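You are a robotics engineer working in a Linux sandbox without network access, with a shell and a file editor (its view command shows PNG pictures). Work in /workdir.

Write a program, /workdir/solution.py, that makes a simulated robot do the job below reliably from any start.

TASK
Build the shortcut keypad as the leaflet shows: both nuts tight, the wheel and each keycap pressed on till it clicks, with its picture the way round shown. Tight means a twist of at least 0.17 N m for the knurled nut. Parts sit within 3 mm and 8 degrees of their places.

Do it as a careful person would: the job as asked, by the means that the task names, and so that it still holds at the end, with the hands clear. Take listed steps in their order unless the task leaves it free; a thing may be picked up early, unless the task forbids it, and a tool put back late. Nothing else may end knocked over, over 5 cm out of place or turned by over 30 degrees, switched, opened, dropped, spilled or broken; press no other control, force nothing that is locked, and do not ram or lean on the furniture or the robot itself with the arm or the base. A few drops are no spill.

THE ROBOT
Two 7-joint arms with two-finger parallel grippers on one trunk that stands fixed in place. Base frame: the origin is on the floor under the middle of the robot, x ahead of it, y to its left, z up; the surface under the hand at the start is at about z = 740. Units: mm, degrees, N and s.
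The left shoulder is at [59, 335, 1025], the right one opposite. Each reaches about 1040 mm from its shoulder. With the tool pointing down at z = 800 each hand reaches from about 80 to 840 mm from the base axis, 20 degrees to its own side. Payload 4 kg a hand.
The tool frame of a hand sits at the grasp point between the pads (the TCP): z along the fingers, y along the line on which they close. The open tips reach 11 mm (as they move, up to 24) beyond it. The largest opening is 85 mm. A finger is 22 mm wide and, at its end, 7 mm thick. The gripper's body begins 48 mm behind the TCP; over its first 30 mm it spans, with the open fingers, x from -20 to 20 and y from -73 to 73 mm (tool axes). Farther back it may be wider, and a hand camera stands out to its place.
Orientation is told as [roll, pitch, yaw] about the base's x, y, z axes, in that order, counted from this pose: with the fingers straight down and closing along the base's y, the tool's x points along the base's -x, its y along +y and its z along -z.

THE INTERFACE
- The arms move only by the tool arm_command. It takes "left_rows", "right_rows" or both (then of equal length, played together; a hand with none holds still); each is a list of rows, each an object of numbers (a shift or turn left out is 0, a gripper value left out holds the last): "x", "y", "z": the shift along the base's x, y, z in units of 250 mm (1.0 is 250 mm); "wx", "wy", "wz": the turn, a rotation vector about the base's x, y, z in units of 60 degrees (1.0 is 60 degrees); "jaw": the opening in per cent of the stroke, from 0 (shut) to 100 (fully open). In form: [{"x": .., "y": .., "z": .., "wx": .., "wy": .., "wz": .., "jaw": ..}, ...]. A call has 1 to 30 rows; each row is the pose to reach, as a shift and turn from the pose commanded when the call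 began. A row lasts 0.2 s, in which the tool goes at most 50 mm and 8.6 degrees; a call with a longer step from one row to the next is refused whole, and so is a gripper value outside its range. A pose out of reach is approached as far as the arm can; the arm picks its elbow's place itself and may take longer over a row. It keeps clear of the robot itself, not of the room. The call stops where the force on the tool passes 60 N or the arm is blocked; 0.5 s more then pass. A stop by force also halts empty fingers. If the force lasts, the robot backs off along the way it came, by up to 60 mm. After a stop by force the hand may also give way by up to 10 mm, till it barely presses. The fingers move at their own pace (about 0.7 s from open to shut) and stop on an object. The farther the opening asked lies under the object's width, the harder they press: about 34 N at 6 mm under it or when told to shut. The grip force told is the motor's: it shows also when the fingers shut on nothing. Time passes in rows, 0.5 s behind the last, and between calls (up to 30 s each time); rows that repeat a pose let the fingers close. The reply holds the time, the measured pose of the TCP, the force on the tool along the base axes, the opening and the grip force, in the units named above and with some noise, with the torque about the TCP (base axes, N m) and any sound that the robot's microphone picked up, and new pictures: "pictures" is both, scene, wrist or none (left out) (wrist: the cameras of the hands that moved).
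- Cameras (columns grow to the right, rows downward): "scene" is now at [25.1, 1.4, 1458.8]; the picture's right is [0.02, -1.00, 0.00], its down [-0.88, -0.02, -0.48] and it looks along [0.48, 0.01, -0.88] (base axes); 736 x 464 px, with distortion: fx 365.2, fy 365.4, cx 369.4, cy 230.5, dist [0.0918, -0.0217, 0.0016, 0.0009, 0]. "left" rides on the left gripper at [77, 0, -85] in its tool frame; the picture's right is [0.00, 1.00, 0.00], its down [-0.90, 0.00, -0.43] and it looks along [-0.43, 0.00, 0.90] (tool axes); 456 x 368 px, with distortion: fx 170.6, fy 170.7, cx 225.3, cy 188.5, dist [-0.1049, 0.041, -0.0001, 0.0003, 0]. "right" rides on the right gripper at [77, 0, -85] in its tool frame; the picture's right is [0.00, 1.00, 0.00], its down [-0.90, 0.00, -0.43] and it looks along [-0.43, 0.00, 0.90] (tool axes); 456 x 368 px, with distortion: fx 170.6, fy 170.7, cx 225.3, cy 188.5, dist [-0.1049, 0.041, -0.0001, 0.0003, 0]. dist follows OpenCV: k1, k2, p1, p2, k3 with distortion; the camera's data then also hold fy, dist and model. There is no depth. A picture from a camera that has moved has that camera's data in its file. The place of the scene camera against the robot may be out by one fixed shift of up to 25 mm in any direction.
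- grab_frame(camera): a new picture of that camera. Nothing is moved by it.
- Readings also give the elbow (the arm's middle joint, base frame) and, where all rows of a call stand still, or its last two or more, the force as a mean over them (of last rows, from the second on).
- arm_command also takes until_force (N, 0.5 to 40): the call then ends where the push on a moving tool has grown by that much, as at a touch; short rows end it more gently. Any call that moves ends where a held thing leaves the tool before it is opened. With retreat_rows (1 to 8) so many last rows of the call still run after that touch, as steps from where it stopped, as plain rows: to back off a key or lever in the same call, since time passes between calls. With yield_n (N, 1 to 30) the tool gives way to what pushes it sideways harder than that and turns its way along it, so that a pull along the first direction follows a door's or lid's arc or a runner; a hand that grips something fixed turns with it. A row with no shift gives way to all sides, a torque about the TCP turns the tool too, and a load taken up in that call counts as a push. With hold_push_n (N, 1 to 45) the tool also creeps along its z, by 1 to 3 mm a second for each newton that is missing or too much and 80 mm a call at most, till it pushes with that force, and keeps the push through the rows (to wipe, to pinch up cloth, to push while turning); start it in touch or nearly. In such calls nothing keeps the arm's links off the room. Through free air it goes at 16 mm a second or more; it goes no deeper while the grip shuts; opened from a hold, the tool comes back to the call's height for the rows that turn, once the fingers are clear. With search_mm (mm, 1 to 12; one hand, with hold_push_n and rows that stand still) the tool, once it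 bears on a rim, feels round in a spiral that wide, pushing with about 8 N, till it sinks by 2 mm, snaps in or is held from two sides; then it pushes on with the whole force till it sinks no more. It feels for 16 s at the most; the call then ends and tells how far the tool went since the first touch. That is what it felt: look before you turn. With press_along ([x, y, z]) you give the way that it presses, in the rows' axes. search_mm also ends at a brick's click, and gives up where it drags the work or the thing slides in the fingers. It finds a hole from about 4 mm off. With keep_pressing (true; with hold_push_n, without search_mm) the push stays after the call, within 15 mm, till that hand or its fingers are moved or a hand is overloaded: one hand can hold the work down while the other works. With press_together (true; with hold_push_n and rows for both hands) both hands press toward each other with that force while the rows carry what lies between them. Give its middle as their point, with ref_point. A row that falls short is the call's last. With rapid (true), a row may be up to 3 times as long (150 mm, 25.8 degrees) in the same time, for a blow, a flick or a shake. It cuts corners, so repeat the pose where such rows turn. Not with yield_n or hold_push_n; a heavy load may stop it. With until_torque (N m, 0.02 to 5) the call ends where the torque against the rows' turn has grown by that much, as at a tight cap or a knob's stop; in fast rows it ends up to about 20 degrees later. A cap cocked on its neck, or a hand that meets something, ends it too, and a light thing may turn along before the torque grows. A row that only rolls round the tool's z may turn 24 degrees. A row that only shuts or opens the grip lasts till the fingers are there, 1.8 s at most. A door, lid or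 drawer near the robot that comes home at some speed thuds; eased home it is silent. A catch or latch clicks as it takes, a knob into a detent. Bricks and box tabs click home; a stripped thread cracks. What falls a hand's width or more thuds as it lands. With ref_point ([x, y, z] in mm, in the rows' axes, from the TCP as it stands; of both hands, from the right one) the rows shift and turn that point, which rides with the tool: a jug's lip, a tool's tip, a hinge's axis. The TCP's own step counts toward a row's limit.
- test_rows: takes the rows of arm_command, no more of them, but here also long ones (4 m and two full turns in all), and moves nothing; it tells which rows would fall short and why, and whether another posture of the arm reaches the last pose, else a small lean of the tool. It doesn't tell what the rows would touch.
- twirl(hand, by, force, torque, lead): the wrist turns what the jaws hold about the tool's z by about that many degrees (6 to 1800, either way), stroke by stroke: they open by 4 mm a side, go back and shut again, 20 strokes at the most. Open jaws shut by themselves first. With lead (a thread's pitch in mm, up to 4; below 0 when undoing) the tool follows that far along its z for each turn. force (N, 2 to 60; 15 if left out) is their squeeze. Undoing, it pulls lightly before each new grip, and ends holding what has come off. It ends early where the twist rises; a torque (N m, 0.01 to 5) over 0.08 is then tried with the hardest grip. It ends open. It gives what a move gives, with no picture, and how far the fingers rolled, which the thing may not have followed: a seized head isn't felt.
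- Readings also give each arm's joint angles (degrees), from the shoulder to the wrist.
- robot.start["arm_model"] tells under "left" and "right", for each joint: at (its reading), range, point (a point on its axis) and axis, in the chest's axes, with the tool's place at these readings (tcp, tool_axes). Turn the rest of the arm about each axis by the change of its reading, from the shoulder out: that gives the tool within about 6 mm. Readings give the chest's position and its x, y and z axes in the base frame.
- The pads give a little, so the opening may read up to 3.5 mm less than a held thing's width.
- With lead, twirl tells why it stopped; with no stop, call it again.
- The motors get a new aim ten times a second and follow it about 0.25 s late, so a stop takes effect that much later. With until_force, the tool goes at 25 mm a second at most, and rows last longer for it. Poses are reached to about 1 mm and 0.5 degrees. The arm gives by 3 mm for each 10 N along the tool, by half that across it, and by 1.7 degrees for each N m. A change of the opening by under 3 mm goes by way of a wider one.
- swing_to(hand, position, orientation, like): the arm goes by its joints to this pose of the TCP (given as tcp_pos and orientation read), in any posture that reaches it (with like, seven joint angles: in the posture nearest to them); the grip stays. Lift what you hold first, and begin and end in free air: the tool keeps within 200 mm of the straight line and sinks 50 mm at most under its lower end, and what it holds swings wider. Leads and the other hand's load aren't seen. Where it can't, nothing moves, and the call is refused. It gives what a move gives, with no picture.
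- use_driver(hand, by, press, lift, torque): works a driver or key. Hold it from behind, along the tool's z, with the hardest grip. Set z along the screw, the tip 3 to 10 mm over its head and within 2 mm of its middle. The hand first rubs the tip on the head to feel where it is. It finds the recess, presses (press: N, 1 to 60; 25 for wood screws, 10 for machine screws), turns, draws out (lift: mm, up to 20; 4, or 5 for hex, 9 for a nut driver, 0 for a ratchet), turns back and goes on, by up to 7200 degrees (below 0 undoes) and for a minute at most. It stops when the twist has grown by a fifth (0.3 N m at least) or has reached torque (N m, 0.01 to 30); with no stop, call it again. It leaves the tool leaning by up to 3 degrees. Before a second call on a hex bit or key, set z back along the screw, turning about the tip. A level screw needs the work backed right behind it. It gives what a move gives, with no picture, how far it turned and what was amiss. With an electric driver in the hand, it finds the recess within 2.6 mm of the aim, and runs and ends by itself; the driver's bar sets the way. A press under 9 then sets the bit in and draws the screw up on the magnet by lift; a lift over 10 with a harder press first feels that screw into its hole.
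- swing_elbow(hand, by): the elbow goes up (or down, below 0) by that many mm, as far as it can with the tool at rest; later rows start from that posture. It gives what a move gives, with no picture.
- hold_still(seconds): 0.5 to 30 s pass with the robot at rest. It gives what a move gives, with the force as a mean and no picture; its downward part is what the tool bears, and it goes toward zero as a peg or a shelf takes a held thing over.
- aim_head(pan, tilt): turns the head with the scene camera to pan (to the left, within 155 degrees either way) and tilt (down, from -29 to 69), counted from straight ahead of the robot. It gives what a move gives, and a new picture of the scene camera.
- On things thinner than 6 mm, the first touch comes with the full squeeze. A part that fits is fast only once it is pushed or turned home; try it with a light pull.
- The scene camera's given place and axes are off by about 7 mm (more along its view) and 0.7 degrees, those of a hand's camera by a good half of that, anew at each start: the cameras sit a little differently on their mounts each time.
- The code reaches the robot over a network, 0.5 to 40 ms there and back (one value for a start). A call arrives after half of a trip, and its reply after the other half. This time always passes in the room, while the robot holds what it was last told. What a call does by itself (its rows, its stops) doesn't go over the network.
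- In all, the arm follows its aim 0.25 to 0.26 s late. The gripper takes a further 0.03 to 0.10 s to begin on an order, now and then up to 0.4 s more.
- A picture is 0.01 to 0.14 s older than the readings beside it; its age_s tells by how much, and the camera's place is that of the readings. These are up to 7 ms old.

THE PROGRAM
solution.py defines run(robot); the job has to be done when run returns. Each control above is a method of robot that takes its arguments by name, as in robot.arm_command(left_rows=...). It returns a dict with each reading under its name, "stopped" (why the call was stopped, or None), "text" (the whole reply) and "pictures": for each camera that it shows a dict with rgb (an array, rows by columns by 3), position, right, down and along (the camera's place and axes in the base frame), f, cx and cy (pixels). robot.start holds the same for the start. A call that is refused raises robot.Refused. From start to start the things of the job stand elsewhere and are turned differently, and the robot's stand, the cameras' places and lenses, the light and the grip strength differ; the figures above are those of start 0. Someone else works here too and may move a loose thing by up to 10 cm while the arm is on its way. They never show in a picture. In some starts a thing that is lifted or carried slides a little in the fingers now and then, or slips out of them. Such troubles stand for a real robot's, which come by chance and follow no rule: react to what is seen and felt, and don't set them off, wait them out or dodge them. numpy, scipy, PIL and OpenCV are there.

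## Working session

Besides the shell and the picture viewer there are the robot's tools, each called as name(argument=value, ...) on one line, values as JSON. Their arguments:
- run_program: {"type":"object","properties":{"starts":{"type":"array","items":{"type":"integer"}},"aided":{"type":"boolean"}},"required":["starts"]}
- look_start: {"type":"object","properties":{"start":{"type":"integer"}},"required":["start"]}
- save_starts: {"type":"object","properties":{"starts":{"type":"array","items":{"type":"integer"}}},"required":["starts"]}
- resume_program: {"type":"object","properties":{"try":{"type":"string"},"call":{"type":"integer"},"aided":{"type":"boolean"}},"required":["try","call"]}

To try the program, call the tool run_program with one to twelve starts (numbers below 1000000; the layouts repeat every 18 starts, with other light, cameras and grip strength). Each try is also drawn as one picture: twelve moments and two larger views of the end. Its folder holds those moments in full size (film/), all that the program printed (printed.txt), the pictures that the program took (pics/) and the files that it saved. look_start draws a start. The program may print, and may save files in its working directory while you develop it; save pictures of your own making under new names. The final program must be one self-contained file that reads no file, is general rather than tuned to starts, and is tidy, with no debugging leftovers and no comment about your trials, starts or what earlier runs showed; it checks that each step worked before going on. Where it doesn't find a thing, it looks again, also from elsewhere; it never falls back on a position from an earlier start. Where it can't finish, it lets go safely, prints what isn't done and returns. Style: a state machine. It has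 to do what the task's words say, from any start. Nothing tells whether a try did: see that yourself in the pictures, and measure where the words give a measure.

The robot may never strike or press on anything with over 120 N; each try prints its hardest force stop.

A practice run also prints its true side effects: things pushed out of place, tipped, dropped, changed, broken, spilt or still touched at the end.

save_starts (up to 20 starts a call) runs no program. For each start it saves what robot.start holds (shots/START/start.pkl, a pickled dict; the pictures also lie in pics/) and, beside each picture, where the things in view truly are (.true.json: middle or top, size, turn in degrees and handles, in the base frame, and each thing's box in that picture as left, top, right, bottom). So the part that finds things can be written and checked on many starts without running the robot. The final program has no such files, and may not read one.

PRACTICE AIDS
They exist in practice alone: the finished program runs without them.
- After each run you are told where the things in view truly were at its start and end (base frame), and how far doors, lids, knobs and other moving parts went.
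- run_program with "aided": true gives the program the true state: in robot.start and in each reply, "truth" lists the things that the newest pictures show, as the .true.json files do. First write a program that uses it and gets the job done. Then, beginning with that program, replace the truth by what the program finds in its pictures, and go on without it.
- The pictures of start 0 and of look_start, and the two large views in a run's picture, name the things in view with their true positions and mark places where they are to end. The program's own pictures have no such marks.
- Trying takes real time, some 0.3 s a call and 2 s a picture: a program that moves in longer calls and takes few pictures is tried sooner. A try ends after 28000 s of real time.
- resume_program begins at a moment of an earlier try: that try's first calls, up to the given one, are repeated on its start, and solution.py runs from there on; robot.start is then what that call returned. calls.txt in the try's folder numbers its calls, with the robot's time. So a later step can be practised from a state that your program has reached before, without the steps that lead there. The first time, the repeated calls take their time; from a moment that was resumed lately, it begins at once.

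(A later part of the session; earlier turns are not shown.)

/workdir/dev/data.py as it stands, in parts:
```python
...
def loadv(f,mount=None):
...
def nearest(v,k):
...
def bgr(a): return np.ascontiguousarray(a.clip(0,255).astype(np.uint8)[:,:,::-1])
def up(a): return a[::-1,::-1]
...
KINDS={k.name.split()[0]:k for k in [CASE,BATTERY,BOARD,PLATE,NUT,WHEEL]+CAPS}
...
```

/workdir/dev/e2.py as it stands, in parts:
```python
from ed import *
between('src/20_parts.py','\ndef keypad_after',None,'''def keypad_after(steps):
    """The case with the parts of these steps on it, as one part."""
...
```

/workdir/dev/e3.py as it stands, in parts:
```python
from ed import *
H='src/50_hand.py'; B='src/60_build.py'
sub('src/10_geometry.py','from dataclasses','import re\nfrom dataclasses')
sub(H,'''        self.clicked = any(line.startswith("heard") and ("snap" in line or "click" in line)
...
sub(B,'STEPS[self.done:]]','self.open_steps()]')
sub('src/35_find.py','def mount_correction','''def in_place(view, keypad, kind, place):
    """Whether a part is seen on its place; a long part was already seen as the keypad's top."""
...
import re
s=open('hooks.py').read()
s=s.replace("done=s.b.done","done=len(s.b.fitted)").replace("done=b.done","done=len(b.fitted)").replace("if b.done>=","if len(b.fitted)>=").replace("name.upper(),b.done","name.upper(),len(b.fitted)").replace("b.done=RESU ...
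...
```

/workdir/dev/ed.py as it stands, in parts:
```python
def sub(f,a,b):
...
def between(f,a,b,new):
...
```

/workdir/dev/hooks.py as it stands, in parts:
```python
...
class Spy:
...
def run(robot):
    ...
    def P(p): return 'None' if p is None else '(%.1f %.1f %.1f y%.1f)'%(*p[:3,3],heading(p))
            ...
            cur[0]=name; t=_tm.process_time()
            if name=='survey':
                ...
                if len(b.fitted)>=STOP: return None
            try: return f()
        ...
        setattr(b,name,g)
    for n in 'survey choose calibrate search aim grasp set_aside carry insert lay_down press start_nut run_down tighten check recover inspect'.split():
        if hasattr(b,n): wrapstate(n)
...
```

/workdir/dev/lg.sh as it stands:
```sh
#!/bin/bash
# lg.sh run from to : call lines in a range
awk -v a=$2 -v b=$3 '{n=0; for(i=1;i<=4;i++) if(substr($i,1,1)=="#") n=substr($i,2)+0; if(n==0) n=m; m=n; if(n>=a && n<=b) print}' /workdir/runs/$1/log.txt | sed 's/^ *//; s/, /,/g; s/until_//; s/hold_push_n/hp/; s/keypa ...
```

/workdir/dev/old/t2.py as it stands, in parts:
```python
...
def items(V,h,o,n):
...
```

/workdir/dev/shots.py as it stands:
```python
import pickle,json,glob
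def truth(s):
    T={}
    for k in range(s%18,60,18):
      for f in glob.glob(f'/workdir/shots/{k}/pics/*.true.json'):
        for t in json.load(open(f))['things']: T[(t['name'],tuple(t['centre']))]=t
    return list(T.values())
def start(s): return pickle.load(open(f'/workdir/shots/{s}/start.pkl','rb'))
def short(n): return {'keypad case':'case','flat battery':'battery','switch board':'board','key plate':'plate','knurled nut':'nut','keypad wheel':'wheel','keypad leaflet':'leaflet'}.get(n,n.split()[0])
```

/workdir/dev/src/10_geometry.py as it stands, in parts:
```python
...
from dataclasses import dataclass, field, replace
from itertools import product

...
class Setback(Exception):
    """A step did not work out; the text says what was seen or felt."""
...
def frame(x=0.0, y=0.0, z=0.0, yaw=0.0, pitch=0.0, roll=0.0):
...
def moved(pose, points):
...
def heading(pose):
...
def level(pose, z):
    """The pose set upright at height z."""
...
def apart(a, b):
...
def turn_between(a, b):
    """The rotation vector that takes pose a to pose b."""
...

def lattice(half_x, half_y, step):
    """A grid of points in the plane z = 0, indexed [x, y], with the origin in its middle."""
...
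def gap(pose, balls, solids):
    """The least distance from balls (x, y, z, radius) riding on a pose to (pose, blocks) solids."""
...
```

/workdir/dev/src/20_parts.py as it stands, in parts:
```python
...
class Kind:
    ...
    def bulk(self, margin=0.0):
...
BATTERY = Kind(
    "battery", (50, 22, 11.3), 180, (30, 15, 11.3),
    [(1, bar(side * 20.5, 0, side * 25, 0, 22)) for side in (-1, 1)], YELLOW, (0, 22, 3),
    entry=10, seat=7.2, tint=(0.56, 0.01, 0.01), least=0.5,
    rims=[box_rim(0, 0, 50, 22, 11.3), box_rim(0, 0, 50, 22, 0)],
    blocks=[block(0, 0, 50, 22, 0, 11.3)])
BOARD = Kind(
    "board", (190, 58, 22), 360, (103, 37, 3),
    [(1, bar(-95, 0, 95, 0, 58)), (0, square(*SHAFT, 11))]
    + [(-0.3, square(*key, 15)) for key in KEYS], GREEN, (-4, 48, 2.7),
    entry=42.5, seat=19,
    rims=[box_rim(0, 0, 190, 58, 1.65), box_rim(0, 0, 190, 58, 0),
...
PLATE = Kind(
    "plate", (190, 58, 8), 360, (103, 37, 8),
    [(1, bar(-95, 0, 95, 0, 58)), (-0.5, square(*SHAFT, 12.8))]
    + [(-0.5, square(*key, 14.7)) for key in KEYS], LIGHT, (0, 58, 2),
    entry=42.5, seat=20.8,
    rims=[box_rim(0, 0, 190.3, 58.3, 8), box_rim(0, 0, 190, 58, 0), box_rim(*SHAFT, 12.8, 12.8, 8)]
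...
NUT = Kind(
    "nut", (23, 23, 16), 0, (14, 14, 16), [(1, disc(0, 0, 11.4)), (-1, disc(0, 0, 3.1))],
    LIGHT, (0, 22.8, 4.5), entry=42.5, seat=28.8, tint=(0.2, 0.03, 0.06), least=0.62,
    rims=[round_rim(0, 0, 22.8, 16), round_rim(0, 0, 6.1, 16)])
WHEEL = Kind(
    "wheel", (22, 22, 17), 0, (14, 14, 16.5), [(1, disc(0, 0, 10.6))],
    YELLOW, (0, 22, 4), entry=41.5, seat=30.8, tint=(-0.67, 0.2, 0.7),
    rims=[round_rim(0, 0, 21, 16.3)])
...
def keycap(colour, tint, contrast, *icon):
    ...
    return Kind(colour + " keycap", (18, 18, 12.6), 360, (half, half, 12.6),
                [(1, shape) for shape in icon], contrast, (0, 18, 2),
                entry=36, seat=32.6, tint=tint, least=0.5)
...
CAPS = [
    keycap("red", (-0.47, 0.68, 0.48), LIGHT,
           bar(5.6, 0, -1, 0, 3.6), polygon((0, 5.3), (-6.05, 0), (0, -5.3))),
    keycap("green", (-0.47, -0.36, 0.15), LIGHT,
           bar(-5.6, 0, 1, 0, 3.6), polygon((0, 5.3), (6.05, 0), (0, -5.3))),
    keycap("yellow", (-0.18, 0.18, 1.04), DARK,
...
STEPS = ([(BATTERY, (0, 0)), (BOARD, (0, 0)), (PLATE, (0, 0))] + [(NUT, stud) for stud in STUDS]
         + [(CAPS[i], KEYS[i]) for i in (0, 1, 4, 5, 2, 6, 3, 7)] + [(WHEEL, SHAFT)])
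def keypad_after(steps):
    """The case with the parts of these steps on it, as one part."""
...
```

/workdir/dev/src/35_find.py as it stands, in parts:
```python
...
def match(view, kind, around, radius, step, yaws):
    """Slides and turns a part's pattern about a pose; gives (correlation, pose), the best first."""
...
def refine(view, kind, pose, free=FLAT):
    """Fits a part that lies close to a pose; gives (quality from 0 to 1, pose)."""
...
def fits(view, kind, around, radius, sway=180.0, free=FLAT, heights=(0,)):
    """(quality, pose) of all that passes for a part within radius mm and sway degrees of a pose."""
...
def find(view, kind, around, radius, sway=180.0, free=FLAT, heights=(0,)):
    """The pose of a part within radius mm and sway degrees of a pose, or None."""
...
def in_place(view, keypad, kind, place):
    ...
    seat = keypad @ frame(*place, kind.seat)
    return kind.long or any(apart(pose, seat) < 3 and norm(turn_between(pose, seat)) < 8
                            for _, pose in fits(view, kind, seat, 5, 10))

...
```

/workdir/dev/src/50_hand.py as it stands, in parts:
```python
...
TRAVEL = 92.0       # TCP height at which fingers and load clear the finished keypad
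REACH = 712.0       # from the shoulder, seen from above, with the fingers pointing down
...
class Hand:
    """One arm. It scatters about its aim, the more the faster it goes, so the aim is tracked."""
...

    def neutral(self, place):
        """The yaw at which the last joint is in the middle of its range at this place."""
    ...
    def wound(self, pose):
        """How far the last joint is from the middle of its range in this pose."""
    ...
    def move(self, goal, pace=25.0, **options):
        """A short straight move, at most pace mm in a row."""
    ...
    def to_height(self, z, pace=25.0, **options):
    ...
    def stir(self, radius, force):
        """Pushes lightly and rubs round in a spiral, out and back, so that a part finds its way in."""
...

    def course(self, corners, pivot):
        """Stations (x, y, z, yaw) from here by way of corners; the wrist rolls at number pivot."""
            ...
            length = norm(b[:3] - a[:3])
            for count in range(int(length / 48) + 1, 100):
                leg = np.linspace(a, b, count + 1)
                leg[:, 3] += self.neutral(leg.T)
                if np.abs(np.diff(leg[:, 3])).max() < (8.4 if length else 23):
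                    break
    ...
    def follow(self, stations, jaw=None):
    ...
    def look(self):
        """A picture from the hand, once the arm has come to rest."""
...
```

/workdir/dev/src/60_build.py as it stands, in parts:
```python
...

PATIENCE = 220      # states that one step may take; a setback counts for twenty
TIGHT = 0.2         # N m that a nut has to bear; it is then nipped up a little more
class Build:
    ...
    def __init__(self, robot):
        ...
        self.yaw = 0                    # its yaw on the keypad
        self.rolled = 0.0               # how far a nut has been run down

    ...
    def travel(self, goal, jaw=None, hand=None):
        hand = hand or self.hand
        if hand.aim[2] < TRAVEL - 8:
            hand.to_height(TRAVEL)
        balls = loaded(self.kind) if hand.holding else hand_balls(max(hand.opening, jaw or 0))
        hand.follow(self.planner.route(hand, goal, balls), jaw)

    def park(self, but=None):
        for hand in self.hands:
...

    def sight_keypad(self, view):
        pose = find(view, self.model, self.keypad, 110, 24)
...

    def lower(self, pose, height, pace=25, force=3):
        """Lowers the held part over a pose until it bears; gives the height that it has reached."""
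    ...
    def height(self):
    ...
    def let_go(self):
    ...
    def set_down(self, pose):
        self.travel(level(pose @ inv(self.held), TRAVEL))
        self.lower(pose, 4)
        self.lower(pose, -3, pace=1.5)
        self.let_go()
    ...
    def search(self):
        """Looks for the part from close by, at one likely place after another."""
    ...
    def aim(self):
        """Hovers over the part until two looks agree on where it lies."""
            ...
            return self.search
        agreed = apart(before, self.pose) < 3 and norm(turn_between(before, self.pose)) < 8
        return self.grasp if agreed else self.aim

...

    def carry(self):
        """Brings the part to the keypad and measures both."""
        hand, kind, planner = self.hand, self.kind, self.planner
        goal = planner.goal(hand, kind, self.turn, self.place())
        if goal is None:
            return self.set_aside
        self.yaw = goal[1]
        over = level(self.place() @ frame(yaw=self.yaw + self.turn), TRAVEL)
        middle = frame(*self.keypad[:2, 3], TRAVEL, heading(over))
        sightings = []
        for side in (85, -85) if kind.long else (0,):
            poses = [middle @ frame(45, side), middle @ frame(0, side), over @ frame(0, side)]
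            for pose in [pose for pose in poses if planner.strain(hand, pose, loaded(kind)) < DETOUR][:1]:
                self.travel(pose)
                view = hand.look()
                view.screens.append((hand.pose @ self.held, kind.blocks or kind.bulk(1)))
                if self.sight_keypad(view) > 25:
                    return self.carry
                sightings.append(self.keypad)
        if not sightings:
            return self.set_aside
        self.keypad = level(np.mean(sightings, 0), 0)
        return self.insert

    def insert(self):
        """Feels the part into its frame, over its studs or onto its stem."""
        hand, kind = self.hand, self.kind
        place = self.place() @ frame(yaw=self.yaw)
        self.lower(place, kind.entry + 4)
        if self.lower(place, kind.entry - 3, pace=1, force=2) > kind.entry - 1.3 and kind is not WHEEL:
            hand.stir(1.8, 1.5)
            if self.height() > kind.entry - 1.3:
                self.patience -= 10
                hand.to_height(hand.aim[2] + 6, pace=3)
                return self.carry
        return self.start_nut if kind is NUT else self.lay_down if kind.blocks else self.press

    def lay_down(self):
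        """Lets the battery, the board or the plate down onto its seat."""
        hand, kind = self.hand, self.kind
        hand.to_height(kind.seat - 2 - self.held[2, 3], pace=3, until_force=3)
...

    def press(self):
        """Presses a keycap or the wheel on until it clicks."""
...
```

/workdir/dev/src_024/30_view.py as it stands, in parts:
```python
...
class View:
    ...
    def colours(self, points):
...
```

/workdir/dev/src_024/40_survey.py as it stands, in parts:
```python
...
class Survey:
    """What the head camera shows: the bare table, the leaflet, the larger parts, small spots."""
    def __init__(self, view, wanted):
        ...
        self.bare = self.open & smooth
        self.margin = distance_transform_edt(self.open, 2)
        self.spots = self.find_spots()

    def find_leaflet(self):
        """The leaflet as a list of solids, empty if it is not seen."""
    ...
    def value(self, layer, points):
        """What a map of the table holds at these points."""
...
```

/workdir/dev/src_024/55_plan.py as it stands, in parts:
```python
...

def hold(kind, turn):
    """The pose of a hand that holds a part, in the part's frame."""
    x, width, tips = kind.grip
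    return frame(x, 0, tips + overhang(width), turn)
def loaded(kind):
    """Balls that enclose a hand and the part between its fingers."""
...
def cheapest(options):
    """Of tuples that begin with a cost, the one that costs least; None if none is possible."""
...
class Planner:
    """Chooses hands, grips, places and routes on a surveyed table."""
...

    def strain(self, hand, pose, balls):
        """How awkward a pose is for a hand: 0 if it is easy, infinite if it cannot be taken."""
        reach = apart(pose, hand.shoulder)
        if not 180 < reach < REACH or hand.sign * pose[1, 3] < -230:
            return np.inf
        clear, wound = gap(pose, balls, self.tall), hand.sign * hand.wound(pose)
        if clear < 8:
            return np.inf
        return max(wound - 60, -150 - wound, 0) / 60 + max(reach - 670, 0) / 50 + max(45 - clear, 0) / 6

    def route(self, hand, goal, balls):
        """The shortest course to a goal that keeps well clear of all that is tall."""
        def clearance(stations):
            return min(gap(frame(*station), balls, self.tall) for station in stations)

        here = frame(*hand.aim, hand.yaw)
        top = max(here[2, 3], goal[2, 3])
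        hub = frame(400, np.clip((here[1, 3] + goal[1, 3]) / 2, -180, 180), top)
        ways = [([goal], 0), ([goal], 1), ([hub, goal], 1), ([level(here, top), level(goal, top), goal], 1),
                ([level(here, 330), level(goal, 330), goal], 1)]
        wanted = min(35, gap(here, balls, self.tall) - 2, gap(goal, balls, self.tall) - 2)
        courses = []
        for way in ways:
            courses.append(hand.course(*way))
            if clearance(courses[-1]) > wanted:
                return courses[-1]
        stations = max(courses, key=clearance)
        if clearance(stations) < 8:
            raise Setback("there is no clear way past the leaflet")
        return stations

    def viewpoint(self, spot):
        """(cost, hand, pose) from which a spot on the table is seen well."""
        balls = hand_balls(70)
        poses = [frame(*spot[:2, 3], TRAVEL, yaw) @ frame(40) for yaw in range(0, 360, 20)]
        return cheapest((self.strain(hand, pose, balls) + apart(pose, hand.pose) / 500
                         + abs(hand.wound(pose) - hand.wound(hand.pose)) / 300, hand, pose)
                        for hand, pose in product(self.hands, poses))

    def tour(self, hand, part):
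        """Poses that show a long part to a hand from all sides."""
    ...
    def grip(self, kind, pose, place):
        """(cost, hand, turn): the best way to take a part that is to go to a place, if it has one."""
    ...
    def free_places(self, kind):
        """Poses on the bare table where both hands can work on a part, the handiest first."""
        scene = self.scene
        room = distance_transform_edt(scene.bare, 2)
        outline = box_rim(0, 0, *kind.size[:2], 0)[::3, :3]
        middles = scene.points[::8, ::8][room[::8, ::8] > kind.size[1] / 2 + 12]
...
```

View /tmp/a.png

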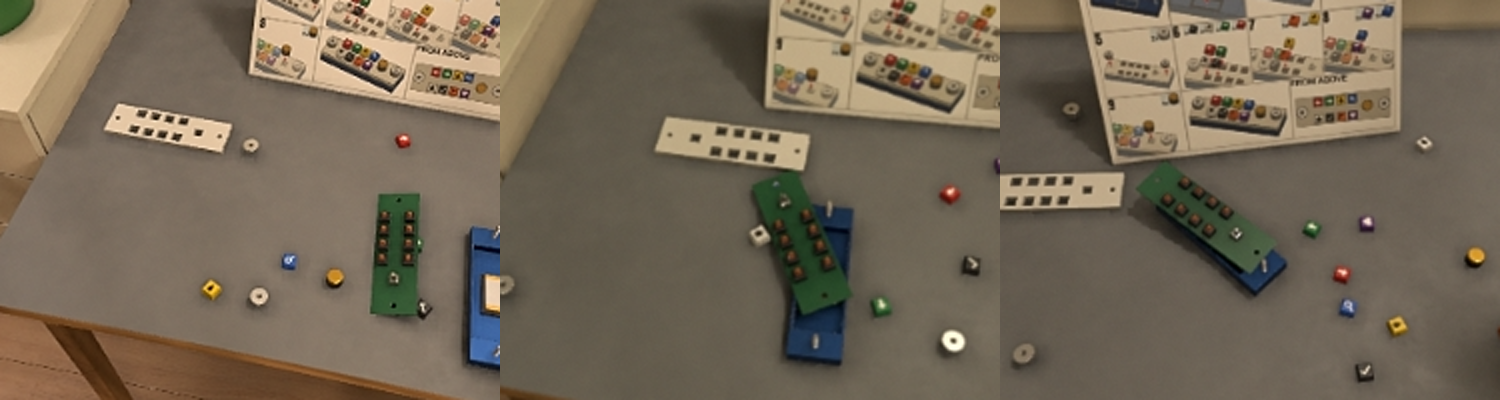

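```bash
cd /workdir; cat > dev/inhand.py <<'EOF'
import sys,re,numpy as np,glob
for r in sys.argv[1:]:
  for d in sorted(glob.glob('/workdir/runs/'+r)):
    print('==',d[-12:]); last=None; dist=0;pp=None
    for l in open(d+'/log.txt'):
        m=re.search(r'#(\d+) t(\d+) (\w) n(\d+).*-> (\S+) (\S+) (\S+) y(\S+) w(\S+) .*\| (\w+) \[(.*)\] y(\S+) tilt(\S+) g(\d+)',l)
        if not m:
            if l.startswith('    #') and last: print('     end #%s t%s path %.0f'%(n,t,dist)); last=None
            continue
        n,t,_,rows,x,y,z,yaw,w,name,o,y2,tilt,g=m.groups(); o=np.array(o.split(),float); a=np.radians(float(yaw)); p=np.array([x,y,z],float)
        v=np.array([o[0]*np.cos(a)+o[1]*np.sin(a),o[2],float(tilt),float(w)])
        if last is None: dist=0
        else: dist+=np.linalg.norm(p-pp)
        pp=p
        if name=='nut' and last is None and float(z)>45: continue
        if last is None or (name==last[0] and (np.abs(v-last[1])>[1.7,1.7,2.5,1]).any()) or float(w)<5:
            print('  #%s t%s %s x%.1f z%.1f tilt%.0f w%.1f g%s  h%s path %.0f %s'%(n,t,name,*v,g,z,dist,'hp' if 'hold_push' in l else '')); last=(name,v)
EOF
python3 dev/inhand.py '025_start[789]'; dev/lg.sh 025_start8 70 112 170 | sed 's/M\[[^]]*\]//; s/as was asked.*lies on/STOP/'
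```

```text
== s/025_start7
  #28 t56 case x2.2 z-3.0 tilt0 w58.0 g24  h24.0 path 0 
     end #32 t65 path 424
  #43 t85 battery x0.5 z-22.0 tilt0 w22.1 g24  h28.0 path 0 
     end #51 t100 path 582
  #65 t124 board x-3.5 z-13.1 tilt0 w48.1 g23  h24.1 path 0 
  #67 t128 board x1.2 z-70.9 tilt15 w0.1 g18  h88.9 path 427 
  #68 t129 board x0.8 z-71.2 tilt15 w0.1 g19  h89.2 path 428 
  #69 t133 yellow x-247.4 z-272.1 tilt0 w0.1 g18  h278.1 path 982 
     end #69 t133 path 982
== s/025_start8
  #25 t51 battery x-0.9 z-20.9 tilt0 w21.7 g39  h26.9 path 0 
     end #43 t88 path 530
  #57 t110 board x4.2 z-13.8 tilt0 w47.9 g38  h24.8 path 0 
  #58 t112 board x3.4 z-81.8 tilt0 w0.1 g30  h92.8 path 68 
  #59 t113 board x3.4 z-81.8 tilt0 w0.1 g30  h92.8 path 68 
  #60 t115 nut x-15.6 z-270.5 tilt0 w0.1 g30  h278.5 path 297 
     end #60 t115 path 297
  #71 t132 board x3.4 z-14.0 tilt0 w48.0 g38  h25.0 path 0 
  #79 t142 board x3.4 z-17.2 tilt0 w48.0 g38  h93.2 path 515 
  #162 t254 case x-41.5 z-72.1 tilt0 w0.2 g30  h93.1 path 3564 
  #163 t255 case x-43.1 z-71.6 tilt0 w0.2 g30  h92.6 path 3569 
  #164 t258 nut x-26.0 z-271.0 tilt0 w0.2 g30  h279.0 path 4005 
     end #164 t258 path 4005
== s/025_start9
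  #25 t50 battery x0.1 z-21.2 tilt0 w21.9 g35  h27.2 path 0 
     end #34 t67 path 410
  #51 t92 board x-3.3 z-13.7 tilt0 w48.1 g35  h24.7 path 0 
  #53 t95 case x-46.9 z-73.3 tilt0 w0.0 g28  h94.3 path 190 
  #54 t96 case x-47.3 z-73.4 tilt0 w0.0 g28  h94.4 path 190 
  #55 t98 board x-131.1 z-271.8 tilt0 w0.0 g28  h282.8 path 504 
     end #55 t98 path 504
  #66 t115 board x-2.7 z-12.5 tilt0 w48.0 g35  h23.5 path 0 
  #71 t120 board x6.1 z-49.8 tilt9 w0.0 g28  h93.8 path 318 
  #72 t121 board x5.1 z-50.0 tilt9 w0.0 g27  h94.0 path 321 
  #73 t124 nut x-142.8 z-272.3 tilt0 w0.0 g27  h280.3 path 743 
     end #73 t124 path 743
#70 t130 l n4 force=3 -> 512.8 336.9 24.8 y89.7 w57.2 F[0.6,0.1,0.1]    
#71 t132 l n1 jaw=0 -> 512.8 336.6 25.0 y89.4 w48.0 F[0.5,0.1,0.3]    | board [  0.2   3.4 -14. ] y89 tilt0 g38
#72 t133 l n3 -> 512.4 335.6 94.5 y89.4 w48.0 F[0.7,0.0,-0.1]    | board [  0.6   3.4 -14.5] y89 tilt0 g39
GRASP done=1 #72 t133 board left turn=0 part(510.7 340.1 0.0 y89.5) 
#73 t135 l n7 -> 467.8 157.9 92.7 y5.9 w48.0 F[0.6,0.2,-1.2]    | board [  3.2   0.1 -13.7] y5 tilt0 g38
#74 t136 l n1 -> 467.7 158.8 92.7 y5.9 w48.0 F[0.1,0.3,0.2]    | board [  3.3   0.2 -14.7] y5 tilt0 g39
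#76 t139 l n5 -> 485.0 -5.1 91.1 y5.9 w48.0 F[0.1,0.3,0.3]    | board [  3.    0.1 -14.1] y5 tilt0 g38
#77 t140 l n1 -> 485.0 -5.2 91.0 y5.9 w48.0 F[-0.1,0.1,-1.2]    | board [  3.    0.2 -14. ] y5 tilt0 g39
CARRY done=1 #78 t140 board left turn=0 part(510.7 340.1 0.0 y89.5) 
#79 t142 l n4 -> 427.6 72.8 93.2 y5.4 w48.0 F[0.8,-0.3,-0.1]    | board [  3.4   0.2 -17.2] y5 tilt0 g38
#80 t143 l n1 force=3 -> 427.7 71.7 73.0 y5.8 w48.0 F[-0.6,0.6,-0.7]    | board [  3.3   0.3 -17. ] y6 tilt1 g38
#81 t145 l n8 force=2 -> 427.5 70.7 64.1 y5.8 w48.0 F[0.8,0.8,-1.0]    | board [  3.5   0.3 -17.1] y6 tilt1 g38
INSERT done=1 #81 t145 board left turn=0 part(510.7 340.1 0.0 y89.5) 
#82 t148 l n8 force=3 -> 428.0 71.8 46.8 y5.7 w48.0 F[0.0,-0.5,1.0]   STOP  | board [  3.    0.2 -16.8] y6 til
#83 t150 l n7 -> 427.6 72.3 72.5 y5.7 w48.0 F[-0.4,0.2,-0.8]    | board [  3.4   0.7 -16.5] y6 tilt0 g39
LAY_DOWN done=1 #83 t150 board left turn=0 part(510.7 340.1 0.0 y89.5) 
#84 t150 l n1 -> 426.5 72.1 91.6 y5.7 w48.0 F[-0.1,0.1,0.3]    | board [  3.5  -0.1 -16.6] y6 tilt0 g38
#85 t152 l n4 -> 464.8 160.1 90.6 y5.6 w48.0 F[-0.3,-1.0,-1.0]    | board [  3.2  -0.1 -16.6] y5 tilt0 g38
#86 t152 l n1 -> 465.0 160.0 90.8 y5.5 w48.0 F[0.2,-0.5,-0.5]    | board [  3.    0.  -16.8] y5 tilt0 g38
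#88 t154 l n5 -> 483.9 -7.3 95.0 y6.0 w48.0 F[-0.6,-0.2,-0.8]    | board [  3.1   0.3 -17. ] y6 tilt0 g38
#89 t155 l n1 -> 483.5 -7.3 95.5 y5.9 w48.0 F[0.0,-0.4,-1.0]    | board [  3.5   0.3 -16.5] y6 tilt0 g39
CARRY done=1 #90 t155 board left turn=0 part(510.7 340.1 0.0 y89.5) 
#91 t157 l n4 -> 427.0 73.0 94.0 y5.5 w48.0 F[0.1,0.2,-0.7]    | board [  3.   1. -17.] y5 tilt0 g38
#92 t158 l n1 force=3 -> 427.5 73.5 72.3 y5.5 w48.0 F[0.5,-0.1,-0.4]    | board [  3.5   0.5 -17.3] y5 tilt0 g38
#93 t161 l n8 force=2 -> 426.6 71.9 65.2 y5.5 w48.0 F[1.3,0.3,-1.6]    | board [  3.4   0.1 -17.2] y5 tilt0 g39
INSERT done=1 #93 t161 board left turn=0 part(510.7 340.1 0.0 y89.5) 
#94 t163 l n8 force=3 -> 426.8 70.4 47.8 y5.6 w48.0 F[0.1,0.2,-0.8]   STOP  | board [  3.2   0.6 -16.8] y5 tilt0 g
#95 t165 l n7 -> 427.9 70.8 72.8 y5.6 w48.0 F[0.1,-0.2,0.3]    | board [  3.1   0.2 -16.8] y5 tilt0 g39
LAY_DOWN done=1 #95 t165 board left turn=0 part(510.7 340.1 0.0 y89.5) 
#96 t165 l n1 -> 427.5 71.3 91.7 y5.6 w48.0 F[0.2,-0.1,0.3]    | board [  3.5  -0.3 -16.7] y5 tilt0 g38
#97 t167 l n4 -> 467.3 160.3 92.9 y5.3 w48.0 F[0.1,-0.4,-0.4]    | board [  3.7   0.7 -16.9] y5 tilt0 g38
#98 t167 l n1 -> 467.3 160.0 92.9 y5.2 w48.0 F[-0.4,0.6,-0.2]    | board [  3.7   0.  -16.9] y5 tilt0 g39
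#100 t170 l n5 -> 481.9 -10.1 90.7 y6.0 w48.0 F[0.5,-0.3,0.0]    | board [  3.1   0.1 -16.7] y6 tilt0 g39
#101 t170 l n1 -> 481.9 -10.1 90.8 y6.0 w48.0 F[-0.5,-0.3,-0.6]    | board [  3.1   0.1 -16.8] y6 tilt0 g38
CARRY done=1 #102 t170 board left turn=0 part(510.7 340.1 0.0 y89.5) 
#103 t172 l n4 -> 427.0 69.6 92.2 y5.5 w48.0 F[1.0,-0.1,-0.5]    | board [  3.    0.4 -17.2] y5 tilt0 g38
#104 t173 l n1 force=3 -> 426.6 70.2 71.1 y5.4 w48.0 F[0.2,0.0,0.2]    | board [  3.4   0.8 -17.1] y5 tilt0 g39
#105 t174 l n7 force=2 -> 426.7 70.1 69.4 y5.4 w48.0 F[0.0,0.4,-0.4]   STOP  | board [  3.3   0.9 -17.4] y5 tilt0 
#106 t181 l n30 hp=1.5 -> 425.8 70.4 53.7 y5.4 w48.0 F[0.4,0.5,-0.7]    | board [  3.2   0.6 -16.7] y5 tilt0 g38
INSERT done=1 #106 t181 board left turn=0 part(510.7 340.1 0.0 y89.5) 
#107 t182 l n4 force=3 -> 426.3 71.0 46.9 y5.4 w48.0 F[0.2,1.0,0.2]   STOP  | board [  3.7   0.  -16.9] y5 tilt0
#108 t184 l n7 -> 426.1 70.5 73.8 y5.5 w48.0 F[0.4,-0.5,-0.4]    | board [  2.9   0.5 -16.8] y5 tilt0 g38
LAY_DOWN done=1 #108 t184 board left turn=0 part(510.7 340.1 0.0 y89.5) 
#109 t185 l n1 -> 426.5 70.9 92.8 y5.5 w48.0 F[0.8,-0.2,-1.0]    | board [  3.5   0.1 -16.8] y5 tilt0 g38
#110 t186 l n4 -> 466.0 159.4 88.9 y5.0 w48.0 F[-0.1,-0.4,-1.2]    | board [  3.    0.6 -16.9] y5 tilt0 g39
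#111 t187 l n1 -> 466.0 159.5 89.1 y5.0 w48.0 F[0.2,0.2,-0.7]    | board [  3.    0.5 -17.1] y5 tilt0 g39
```

```bash
cd /workdir; for s in 2 6; do echo == $s; grep -B7 -A14 "SETBACK" runs/025_start$s/log.txt | sed 's/, /,/g; s/keypad(.*//; s/M\[[^]]*\]//; s/^ *//; s/as was asked.*lies on/STOP/' | grep -v "^#.*n1 ->" | cut -c1-150; done; python3 dev/inhand.py '025_start[23456]' | grep -v end | grep -v "path 0 "; grep -c "^CARRY" runs/025_*/log.txt
```

```text
== 2
AIM done=0 #24 t48 battery left turn=0 part(285.8 193.8 0.0 y106.9) 
#26 t52 l n2 until_force=3 -> 285.3 193.9 30.9 y107.1 w30.3 F[0.4,-0.6,0.3]    
#27 t53 l n4 until_force=3 -> 285.7 193.6 27.5 y107.2 w30.8 F[-0.5,-0.5,-0.5]    
#28 t54 l n1 jaw=0 -> 285.7 193.6 27.5 y107.2 w0.0 F[-0.1,-0.3,1.0]    | battery [ 19.3 -91.6 -21.5] y103 tilt0 g36
#29 t55 l n1 jaw=31 -> 285.7 193.6 27.5 y107.2 w30.8 F[-0.2,-0.6,0.5]    
SETBACK the fingers did not close on the battery
GRASP done=0 #29 t55 battery left turn=0 part(285.8 193.8 0.0 y106.9) 
RECOVER done=0 #30 t56 battery left turn=0 part(285.8 193.8 0.0 y106.9) 
#31 t57 l n3 -> 285.6 194.3 91.6 y107.2 w30.8 F[1.0,0.6,0.2]    
#32 t60 l n11 -> 399.2 421.2 279.5 y79.5 w30.8 F[0.4,0.4,-0.7]    
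SURVEY done=0 #33 t61 battery left turn=0 part(285.8 193.8 0.0 y106.9) 
CHOOSE done=0 #33 t61 battery left turn=0 part(315.0 110.0 0.0 y103.0) 
#34 t67 l n12 jaw=31 -> 314.9 112.3 91.5 y103.3 w30.8 F[0.0,-0.5,0.3]    
AIM done=0 #36 t69 battery left turn=0 part(304.9 101.9 0.0 y103.2) 
#37 t70 l n2 jaw=31 -> 304.8 102.8 92.0 y103.3 w30.8 F[-0.8,-0.3,1.2]    
AIM done=0 #39 t71 battery left turn=0 part(304.6 102.0 0.0 y103.1) 
== 6
CHOOSE done=2 #98 t174 plate left turn=0 part(546.5 275.8 0.0 y-86.0) 
#99 t179 l n8 jaw=67 -> 546.4 277.4 96.2 y94.7 w67.1 F[-0.2,0.8,0.6]    
AIM done=2 #101 t180 plate left turn=180 part(547.3 275.8 0.0 y-87.3) 
#103 t185 l n3 until_force=3 -> 545.7 276.7 27.5 y92.5 w67.1 F[0.1,0.2,0.4]    
#104 t187 l n4 until_force=3 -> 547.9 276.7 24.3 y92.9 w67.1 F[0.3,-0.1,0.5]   STOP  
SETBACK the fingers met something on their way to the plate
GRASP done=2 #104 t187 plate left turn=180 part(547.3 275.8 0.0 y-87.3) 
RECOVER done=2 #105 t187 plate left turn=180 part(547.3 275.8 0.0 y-87.3) 
#106 t189 l n3 -> 549.0 278.0 91.8 y92.9 w67.1 F[1.0,-0.5,0.6]    
#107 t191 l n8 -> 398.9 419.8 278.7 y79.8 w67.1 F[0.8,-0.8,-1.0]    
SURVEY done=2 #108 t192 plate left turn=180 part(547.3 275.8 0.0 y-87.3) 
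CHOOSE done=2 #108 t192 plate left turn=180 part(621.3 257.6 0.0 y-86.0) 
#109 t196 l n9 jaw=67 -> 620.7 256.2 92.5 y94.1 w67.1 F[-0.5,-0.8,0.1]    
AIM done=2 #111 t197 plate left turn=180 part(618.4 252.1 0.0 y-86.9) 
#112 t199 l n2 jaw=67 -> 618.2 250.8 92.5 y93.3 w67.1 F[1.0,-0.2,-0.7]    
AIM done=2 #114 t200 plate left turn=180 part(618.5 251.9 0.0 y-86.9) 
== s/025_start2
== s/025_start3
== s/025_start4
== s/025_start5
== s/025_start6
runs/025_start2/log.txt:3
runs/025_start3/log.txt:3
runs/025_start4/log.txt:3
runs/025_start5/log.txt:3
runs/025_start6/log.txt:3
runs/025_start7/log.txt:2
runs/025_start8/log.txt:10
runs/025_start9/log.txt:3
```

```bash
cd /workdir/dev; cat > theld.py <<'EOF'
from data import *
E={}; ims={}
for r in sys.argv[1:]:
  for f in sorted(glob.glob('/workdir/runs/'+r+'/v*_carry.pkl')):
    v=loadv(f); q=v.q; n=q['kind'].split()[0]; kind=KINDS[n]; ex=q['pose']@q['held']
    tp=nearest(v,n)
    g=sorted(fits(v,kind,ex,9,10),key=lambda a:-a[0])
    if not g: print(f[-28:],n,'LOST',[(round(float(s),2),round(float(refine(v,kind,p)[0]),2)) for s,p in match(v,kind,ex,9,1,[0])]); 
    else:
        d=inv(q['pose'])[:3,:3]@(g[0][1]-ex)[:3,3]
        E.setdefault(n if kind not in CAPS else 'cap',[]).append([g[0][0],*d[:2],heading(inv(ex)@g[0][1])])
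    ims[n]=bgr(v.rgb)[130:368,100:350]
for k,e in E.items(): e=np.array(e); print(k,len(e),e.mean(0),e.std(0),e.min(0),e.max(0))
print(np.array(E['board'])[:,1].round(1))
cv2.imwrite('/tmp/a.png',np.hstack([ims[k] for k in 'battery board plate nut orange wheel'.split()]))
EOF
python3 theld.py '024_*' '025_*'
```

```text
ns/024_start0/v103_carry.pkl nut LOST [(0.41, 0.6)]
ns/024_start0/v234_carry.pkl nut LOST [(0.48, 0.64)]
ns/024_start0/v433_carry.pkl yellow LOST [(0.64, 0.12), (0.46, -0.2)]
ns/024_start0/v458_carry.pkl orange LOST [(0.81, 0.49)]
ns/024_start0/v483_carry.pkl blue LOST [(0.71, 0.43), (0.41, -0.15)]
ns/024_start1/v124_carry.pkl nut LOST []
ns/024_start1/v237_carry.pkl nut LOST []
ns/024_start1/v457_carry.pkl orange LOST [(0.77, 0.39), (0.52, 0.14)]
ns/025_start8/v087_carry.pkl board LOST [(0.73, 0.4)]
ns/025_start8/v090_carry.pkl board LOST [(0.71, 0.38)]
ns/025_start8/v099_carry.pkl board LOST [(0.74, 0.37)]
ns/025_start8/v102_carry.pkl board LOST [(0.73, 0.39)]
ns/025_start8/v115_carry.pkl board LOST [(0.71, 0.39)]
ns/025_start8/v124_carry.pkl board LOST [(0.73, 0.4)]
ns/025_start8/v127_carry.pkl board LOST [(0.73, 0.39)]
ns/025_start8/v136_carry.pkl board LOST [(0.74, 0.4)]
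ns/025_start8/v139_carry.pkl board LOST [(0.72, 0.39)]
ns/025_start8/v148_carry.pkl board LOST [(0.74, 0.39)]
ns/025_start8/v151_carry.pkl board LOST [(0.73, 0.37)]
ns/025_start8/v161_carry.pkl board LOST [(0.74, 0.39)]
battery 13 [ 0.82  0.55 -0.24 -0.24] [0.05 0.25 0.38 0.65] [ 0.73  0.03 -0.63 -1.51] [0.94 1.03 0.73 1.18]
board 18 [ 0.75  0.11 -0.22 -0.07] [0.05 0.38 0.22 0.25] [ 0.59 -0.66 -0.69 -0.66] [0.8  0.76 0.1  0.29]
plate 14 [ 0.97  0.12 -0.16  0.07] [0.05 0.35 0.19 0.14] [ 0.89 -0.34 -0.57 -0.1 ] [1.03 0.9  0.09 0.31]
cap 12 [ 0.86 -0.53 -0.07  0.67] [0.09 0.63 0.33 2.45] [ 0.74 -1.8  -0.64 -5.5 ] [0.98 0.6  0.4  4.5 ]
wheel 2 [ 0.82  0.29 -0.45  0.  ] [0.   0.1  0.13 0.  ] [ 0.82  0.19 -0.58 -0.  ] [ 0.83  0.4  -0.32  0.  ]
[-0.2 -0.2 -0.3 -0.3  0.4  0.3  0.1  0.2  0.2  0.2  0.5  0.5  0.7  0.8  0.1  0.1 -0.5 -0.7]
```

View /tmp/a.png

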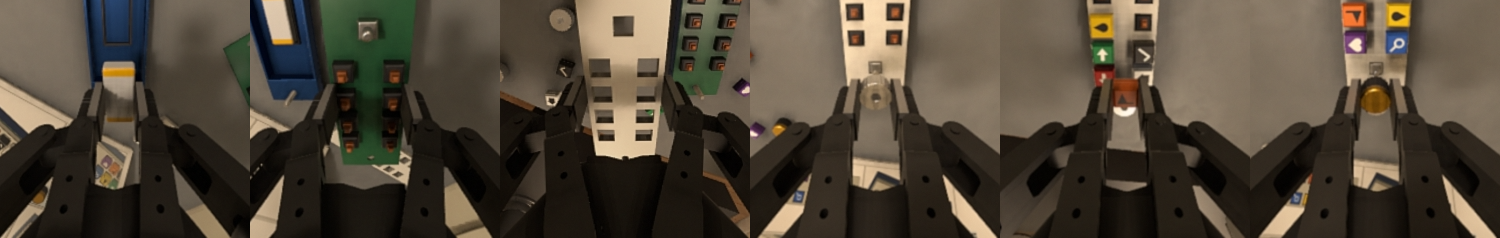

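```bash
cd /workdir/dev; cat > e4.py <<'EOF'
from ed import *
H='src/50_hand.py'; B='src/60_build.py'; P='src/55_plan.py'
sub(H,'def course(self, corners, pivot):','def course(self, corners, pivot, pace=48.0, swing=23.0):')
sub(H,'''            for count in range(int(length / 48) + 1, 100):
''','''            for count in range(int(length / pace) + 1, 100):
''')
sub(H,'(8.4 if length else 23)','(8.4 if length else swing)')
sub('src/40_survey.py','''        self.margin = distance_transform_edt(self.open, 2)
''','''        self.margin = distance_transform_edt(self.open, 2)
        self.room = distance_transform_edt(self.bare, 2)
        self.inland = distance_transform_edt(self.table, 2)
''')
sub(P,'''

def hold(kind''','''LOW = 28.0          # the height at which a load clears the loose parts,
HIGH = 53.0         # and at which it clears the keypad


def hold(kind''')
between(P,'    def strain(','    def viewpoint(','''    def strain(self, hand, pose, balls):
        """How awkward a pose is for a hand: 0 if it is easy, infinite if it cannot be taken."""
        clear = gap(pose, balls, self.tall) if hand.reaches(pose) else 0
        if clear < 8:
            return np.inf
        return (max(hand.sign * hand.wound(pose) - 60, -150 - hand.sign * hand.wound(pose), 0) / 60
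                + max(apart(pose, hand.shoulder) - 670, 0) / 50 + max(45 - clear, 0) / 6)

    def clearest(self, courses, balls):
        """The first of these courses that keeps well clear of all that is tall, else the best."""
        best = (8, None)
        for stations in courses:
            gaps = [gap(frame(*station), balls, self.tall) for station in stations]
            if min(gaps) > min(35, gaps[0] - 2, gaps[-1] - 2):
                return stations
            best = max(best, (min(gaps), stations), key=lambda option: option[0])
        if best[1] is None:
            raise Setback("there is no clear way past the leaflet")
        return best[1]

    def route(self, hand, goal, balls):
        """A short course to a goal."""
        here = frame(*hand.aim)
        top = max(here[2, 3], goal[2, 3])
        hub = frame(400, np.clip((here[1, 3] + goal[1, 3]) / 2, -180, 180), top)
        ways = [([goal], 0), ([goal], 1), ([hub, goal], 1)]
        ways += [([level(here, z), level(goal, z), goal], 1) for z in (top, 330)]
        return self.clearest((hand.course(*way) for way in ways), balls)

    def haul(self, hand, kind, held, goal, keypad):
        """A low course that keeps a load over bare table, where a fall does the least harm."""
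        scene = self.scene
        over_keypad = (np.abs(moved(inv(keypad), scene.points)[..., :2]) < [103, 37]).all(-1)
        harm = 0.08 + (scene.room < 6) + 4 * over_keypad + 8 * (scene.inland < 20)
        load = moved(held, lattice(kind.size[0] / 2 + 8, kind.size[1] / 2 + 8, 8)) @ [1, 1j, 0]

        def below(layer, stations):
            x, y, _, yaw = stations.T[..., None]
            points = x + 1j * y + np.exp(1j * np.radians(yaw)) * load.ravel()
            return scene.value(layer, np.dstack([points.real, points.imag])).max(1)

        def risk(stations):
            return below(harm, stations)[1:] @ norm(np.diff(stations, axis=0) * [1, 1, 0, 0.5], axis=1)

        middle = (hand.aim + goal[:3, 3]) / 2
        corners = [keypad @ frame(x, y) for x, y in product((-135, 135), (-65, 65))]
        ways = [[frame(*middle + shift)] for shift in lattice(150, 150, 50).reshape(-1, 3)]
        courses = [hand.course([level(pose, hand.aim[2]) for pose in (*way, goal)], pivot, 24, 8.4)
                   for way in [[], *ways, *permutations(corners, 2)] if all(map(hand.reaches, way))
                   for pivot in range(len(way) + 2)]
        for stations in courses:
            stations[:, 2] = np.where(maximum_filter(below(over_keypad, stations), 3), HIGH, LOW) - held[2, 3]
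        return self.clearest(sorted(courses, key=risk), loaded(kind))

    def approach(self, hand, kind, over, keypad):
        """(cost, lookout, brink): poses beside the keypad to see it from and to cross over from."""
        x, y, z = moved(inv(keypad), over[:3, 3])
        balls, options = loaded(kind), []
        for side, yaw, ahead in product((-1, 1), (0, 180), (45, 20, 0)):
            beside = side * (50 + kind.size[1] / 2)
            lookout = keypad @ frame(0, beside, z, yaw) @ frame(ahead)
            brink = frame(*moved(keypad, [x, beside, z]), heading(over))
            options.append((self.strain(hand, lookout, balls) + self.strain(hand, brink, balls)
                            - side * y / 10 - ahead / 30 + apart(lookout, hand.pose) / 200
                            + norm(turn_between(lookout, over)) / 60, lookout, brink))
        return cheapest(options)

''')
sub(P,'''        scene = self.scene
        room = distance_transform_edt(scene.bare, 2)
''','''        scene, room = self.scene, self.scene.room
''')
sub(H,'''    def neutral(self''','''    def reaches(self, pose):
        return 180 < apart(pose, self.shoulder) < REACH and self.sign * pose[1, 3] > -230

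    def neutral(self''')
sub('src/10_geometry.py','import product','import permutations, product')
sub(B,'''        if hand.aim[2] < TRAVEL - 8:
            hand.to_height(TRAVEL)
''','''        if hand.aim[2] < min(TRAVEL, goal[2, 3]) - 6:
            hand.to_height(min(TRAVEL, goal[2, 3]))
''')
sub(B,'''    def park(self''','''    def haul(self, goal):
        stations = self.planner.haul(self.hand, self.kind, self.held, goal, self.keypad)
        self.hand.to_height(stations[0, 2], pace=8)
        self.hand.follow(stations)

    def park(self''')
sub(B,'''        self.travel(level(pose @ inv(self.held), TRAVEL))
        self.lower(pose, 4)
''','''        self.haul(pose @ inv(self.held))
        self.lower(pose, 8)
''')
sub(B,'''        hand.to_height(TRAVEL)
        return self.set_aside if''','''        self.misses = 0
        return self.set_aside if''')
between(B,'    def sight_keypad','    def lower(','')
between(B,'    def carry(','    def press(','''    def carry(self):
        """Brings the part beside the keypad, and sees from there how the keypad lies now."""
        hand, kind, planner = self.hand, self.kind, self.planner
        goal = planner.goal(hand, kind, self.turn, self.place())
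        if goal is None:
            return self.set_aside
        self.yaw = goal[1]
        over = level(self.place() @ frame(yaw=self.yaw), HIGH) @ inv(self.held)
        approach = planner.approach(hand, kind, over, self.keypad)
        if approach is None:
            return self.set_aside
        _, lookout, brink = approach
        self.haul(lookout)
        hand.move(lookout)
        view = hand.look()
        view.screens.append((hand.pose @ self.held, kind.blocks or kind.bulk(1)))
        before, seen = self.keypad, find(view, self.model, self.keypad, 110, 24)
        if seen is None:
            raise Setback("the keypad is not where it was")
        self.keypad = level((before + seen) / 2, 0) if agree(before, seen, 1.5, 0.8) else seen
        if not agree(before, seen, 10, 8):
            return self.carry
        self.travel(brink)
        return self.insert

    def insert(self):
        """Feels the part into its frame, over its studs or onto its stem."""
        hand, kind = self.hand, self.kind
        place = self.place() @ frame(yaw=self.yaw)
        self.lower(place, kind.entry + 6)
        if self.lower(place, kind.entry - 3, pace=1, force=2) > kind.entry - 1.3 and kind is not WHEEL:
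            hand.stir(1.8, 1.5)
            if self.height() > kind.entry - 1.3:
                return self.retry
        return self.start_nut if kind is NUT else self.lay_down if kind.blocks else self.press

    def retry(self):
        """Tries once more after a new look; after that the part may have slid in the fingers."""
        self.misses += 1
        if self.misses > 1:
            raise Setback(f"the {self.kind.name} does not go in")
        return self.carry

    def lay_down(self):
        """Lets the battery, the board or the plate down onto its seat."""
        hand, kind = self.hand, self.kind
        hand.to_height(kind.seat - 2 - self.held[2, 3], pace=3, until_force=3)
        if self.height() > kind.seat + 1.3:
            return self.retry
        self.let_go()
        self.keypad = self.keypad @ frame(yaw=self.yaw)
        return self.check

''')
sub(B,'''        self.rolled = 0.0               #''','''        self.misses = 0                 # how often it did not go in
        self.rolled = 0.0               #''')
sub(B,'''        agreed = apart(before, self.pose) < 3 and norm(turn_between(before, self.pose)) < 8
        return self.grasp if agreed else self.aim''','''        return self.grasp if agree(before, self.pose, 3, 8) else self.aim''')
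sub('src/35_find.py','''any(apart(pose, seat) < 3 and norm(turn_between(pose, seat)) < 8
                            for _, pose''','any(agree(pose, seat, 3, 8) for _, pose')
sub('src/10_geometry.py','def lattice','''def agree(a, b, distance, angle):
    return apart(a, b) < distance and norm(turn_between(a, b)) < angle


def lattice''')
sub('src/20_parts.py','LIGHT, (0, 58, 2)','LIGHT, (0, 58, 1)')
sub('src/20_parts.py','(0, 18, 2)','(0, 18, 1.5)')
sub('src/20_parts.py','(-4, 48, 2.7)','(-4, 48, 2.2)')
sub(B,'PATIENCE = 220','PATIENCE = 300')
sub('hooks.py','check recover inspect','check recover inspect retry')
EOF
python3 e4.py; python3 - <<'EOF'
from data import *
import time
class R:
    start=pickle.load(open('/workdir/shots/8/start.pkl','rb'))
hands=[Hand(R,'left'),Hand(R,'right')]
v=loadv(sorted(glob.glob('/workdir/runs/025_start8/s0*.pkl'))[1]); v.pose=v.q['shift']@v.pose
m=keypad_after([]); S=Survey(v,{m:None,BATTERY:None,BOARD:None,PLATE:None}); P=Planner(hands,S); kp=S.parts[m]
im=cv2.resize(bgr(v.colours(S.points)*(0.75+0.5*(S.room>=6))[...,None]),None,fx=2,fy=2)
nuts=[p for n,p in v.things if n=='nut']
for kind,xy in STEPS:
    n=kind.name.split()[0]; pose=nuts.pop() if n=='nut' else dict(v.things)[n]; place=kp@frame(*xy,kind.seat)
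    _,h,turn=P.grip(kind,pose,place); h.pose=pose@hold(kind,turn); h.aim=h.pose[:3,3].copy(); h.yaw=h.neutral(h.aim)+h.wound(h.pose); held=inv(hold(kind,turn))
    t=time.time(); yaw=P.goal(h,kind,turn,place)[1]; over=level(place@frame(yaw=yaw),HIGH)@inv(held); c,lo,br=P.approach(h,kind,over,kp)
    st=P.haul(h,kind,held,lo,kp); print(n,h.side,len(st),'%.1f %.1fs'%(c,time.time()-t),st[:,2].max().round())
    pts=np.vstack([st[:,:2],br[:2,3],over[:2,3]])-S.points[0,0,:2]
    cv2.polylines(im,[pts[:,::-1].astype(np.int32)],False,[int(a) for a in np.random.randint(60,255,3)],1,cv2.LINE_AA)
cv2.imwrite('/tmp/a.png',up(im)[60:,60:900])
EOF
```

```text
battery left 11 -0.9 0.1s 55.0
board left 18 -0.5 0.1s 52.0
plate left 18 -0.7 0.1s 48.0
nut right 9 -0.9 0.0s 56.0
nut left 24 0.0 0.1s 56.0
red right 17 -2.1 0.1s 53.0Traceback (most recent call last):
  File "<stdin>", line 13, in <module>
TypeError: 'NoneType' object is not subscriptable
```

View /tmp/a.png

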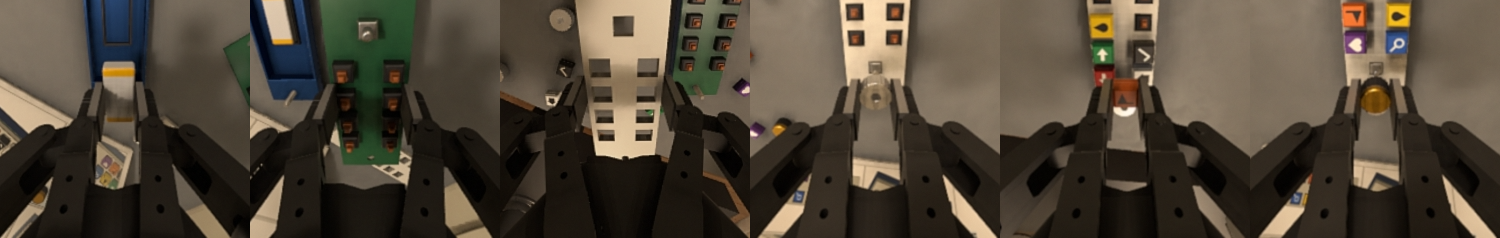

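```bash
cd /workdir/dev; cat > thaul.py <<'EOF'
from data import *
import time
ims=[]
for s in (8,9,3):
    class R:
        start=pickle.load(open(f'/workdir/shots/{s}/start.pkl','rb'))
    hands=[Hand(R,'left'),Hand(R,'right')]
    v=loadv(sorted(glob.glob(f'/workdir/runs/025_start{s}/s0*.pkl'))[2]); v.pose=v.q['shift']@v.pose
    m=keypad_after([]); S=Survey(v,{m:None,BATTERY:None,BOARD:None,PLATE:None}); P=Planner(hands,S); kp=S.parts[m]
    im=cv2.resize(bgr(v.colours(S.points)*(0.75+0.5*(S.room>=6))[...,None]),None,fx=2,fy=2)
    nuts=[p for n,p in v.things if n=='nut']
    for kind,xy in STEPS:
        n=kind.name.split()[0]; pose=nuts.pop() if n=='nut' else dict(v.things)[n]; place=kp@frame(*xy,kind.seat)
        _,h,turn=P.grip(kind,pose,place); h.pose=pose@hold(kind,turn); h.aim=h.pose[:3,3].copy(); h.yaw=h.neutral(h.aim)+h.wound(h.pose); held=inv(hold(kind,turn))
        g=P.goal(h,kind,turn,place)
        if g is None: print(s,n,'aside'); continue
        over=level(place@frame(yaw=g[1]),HIGH)@inv(held); c,lo,br=P.approach(h,kind,over,kp)
        st=P.haul(h,kind,held,lo,kp)
        pts=np.vstack([st[:,:2],br[:2,3],over[:2,3]])-S.points[0,0,:2]
        cv2.polylines(im,[pts[:,::-1].astype(np.int32)],False,[int(a) for a in np.random.randint(0,2,3)*255],1,cv2.LINE_AA)
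    ims.append(up(im)[120:620,160:860])
cv2.imwrite('/tmp/a.png',np.hstack(ims[:2]))
EOF
python3 thaul.py
```

```text
8 green aside
```

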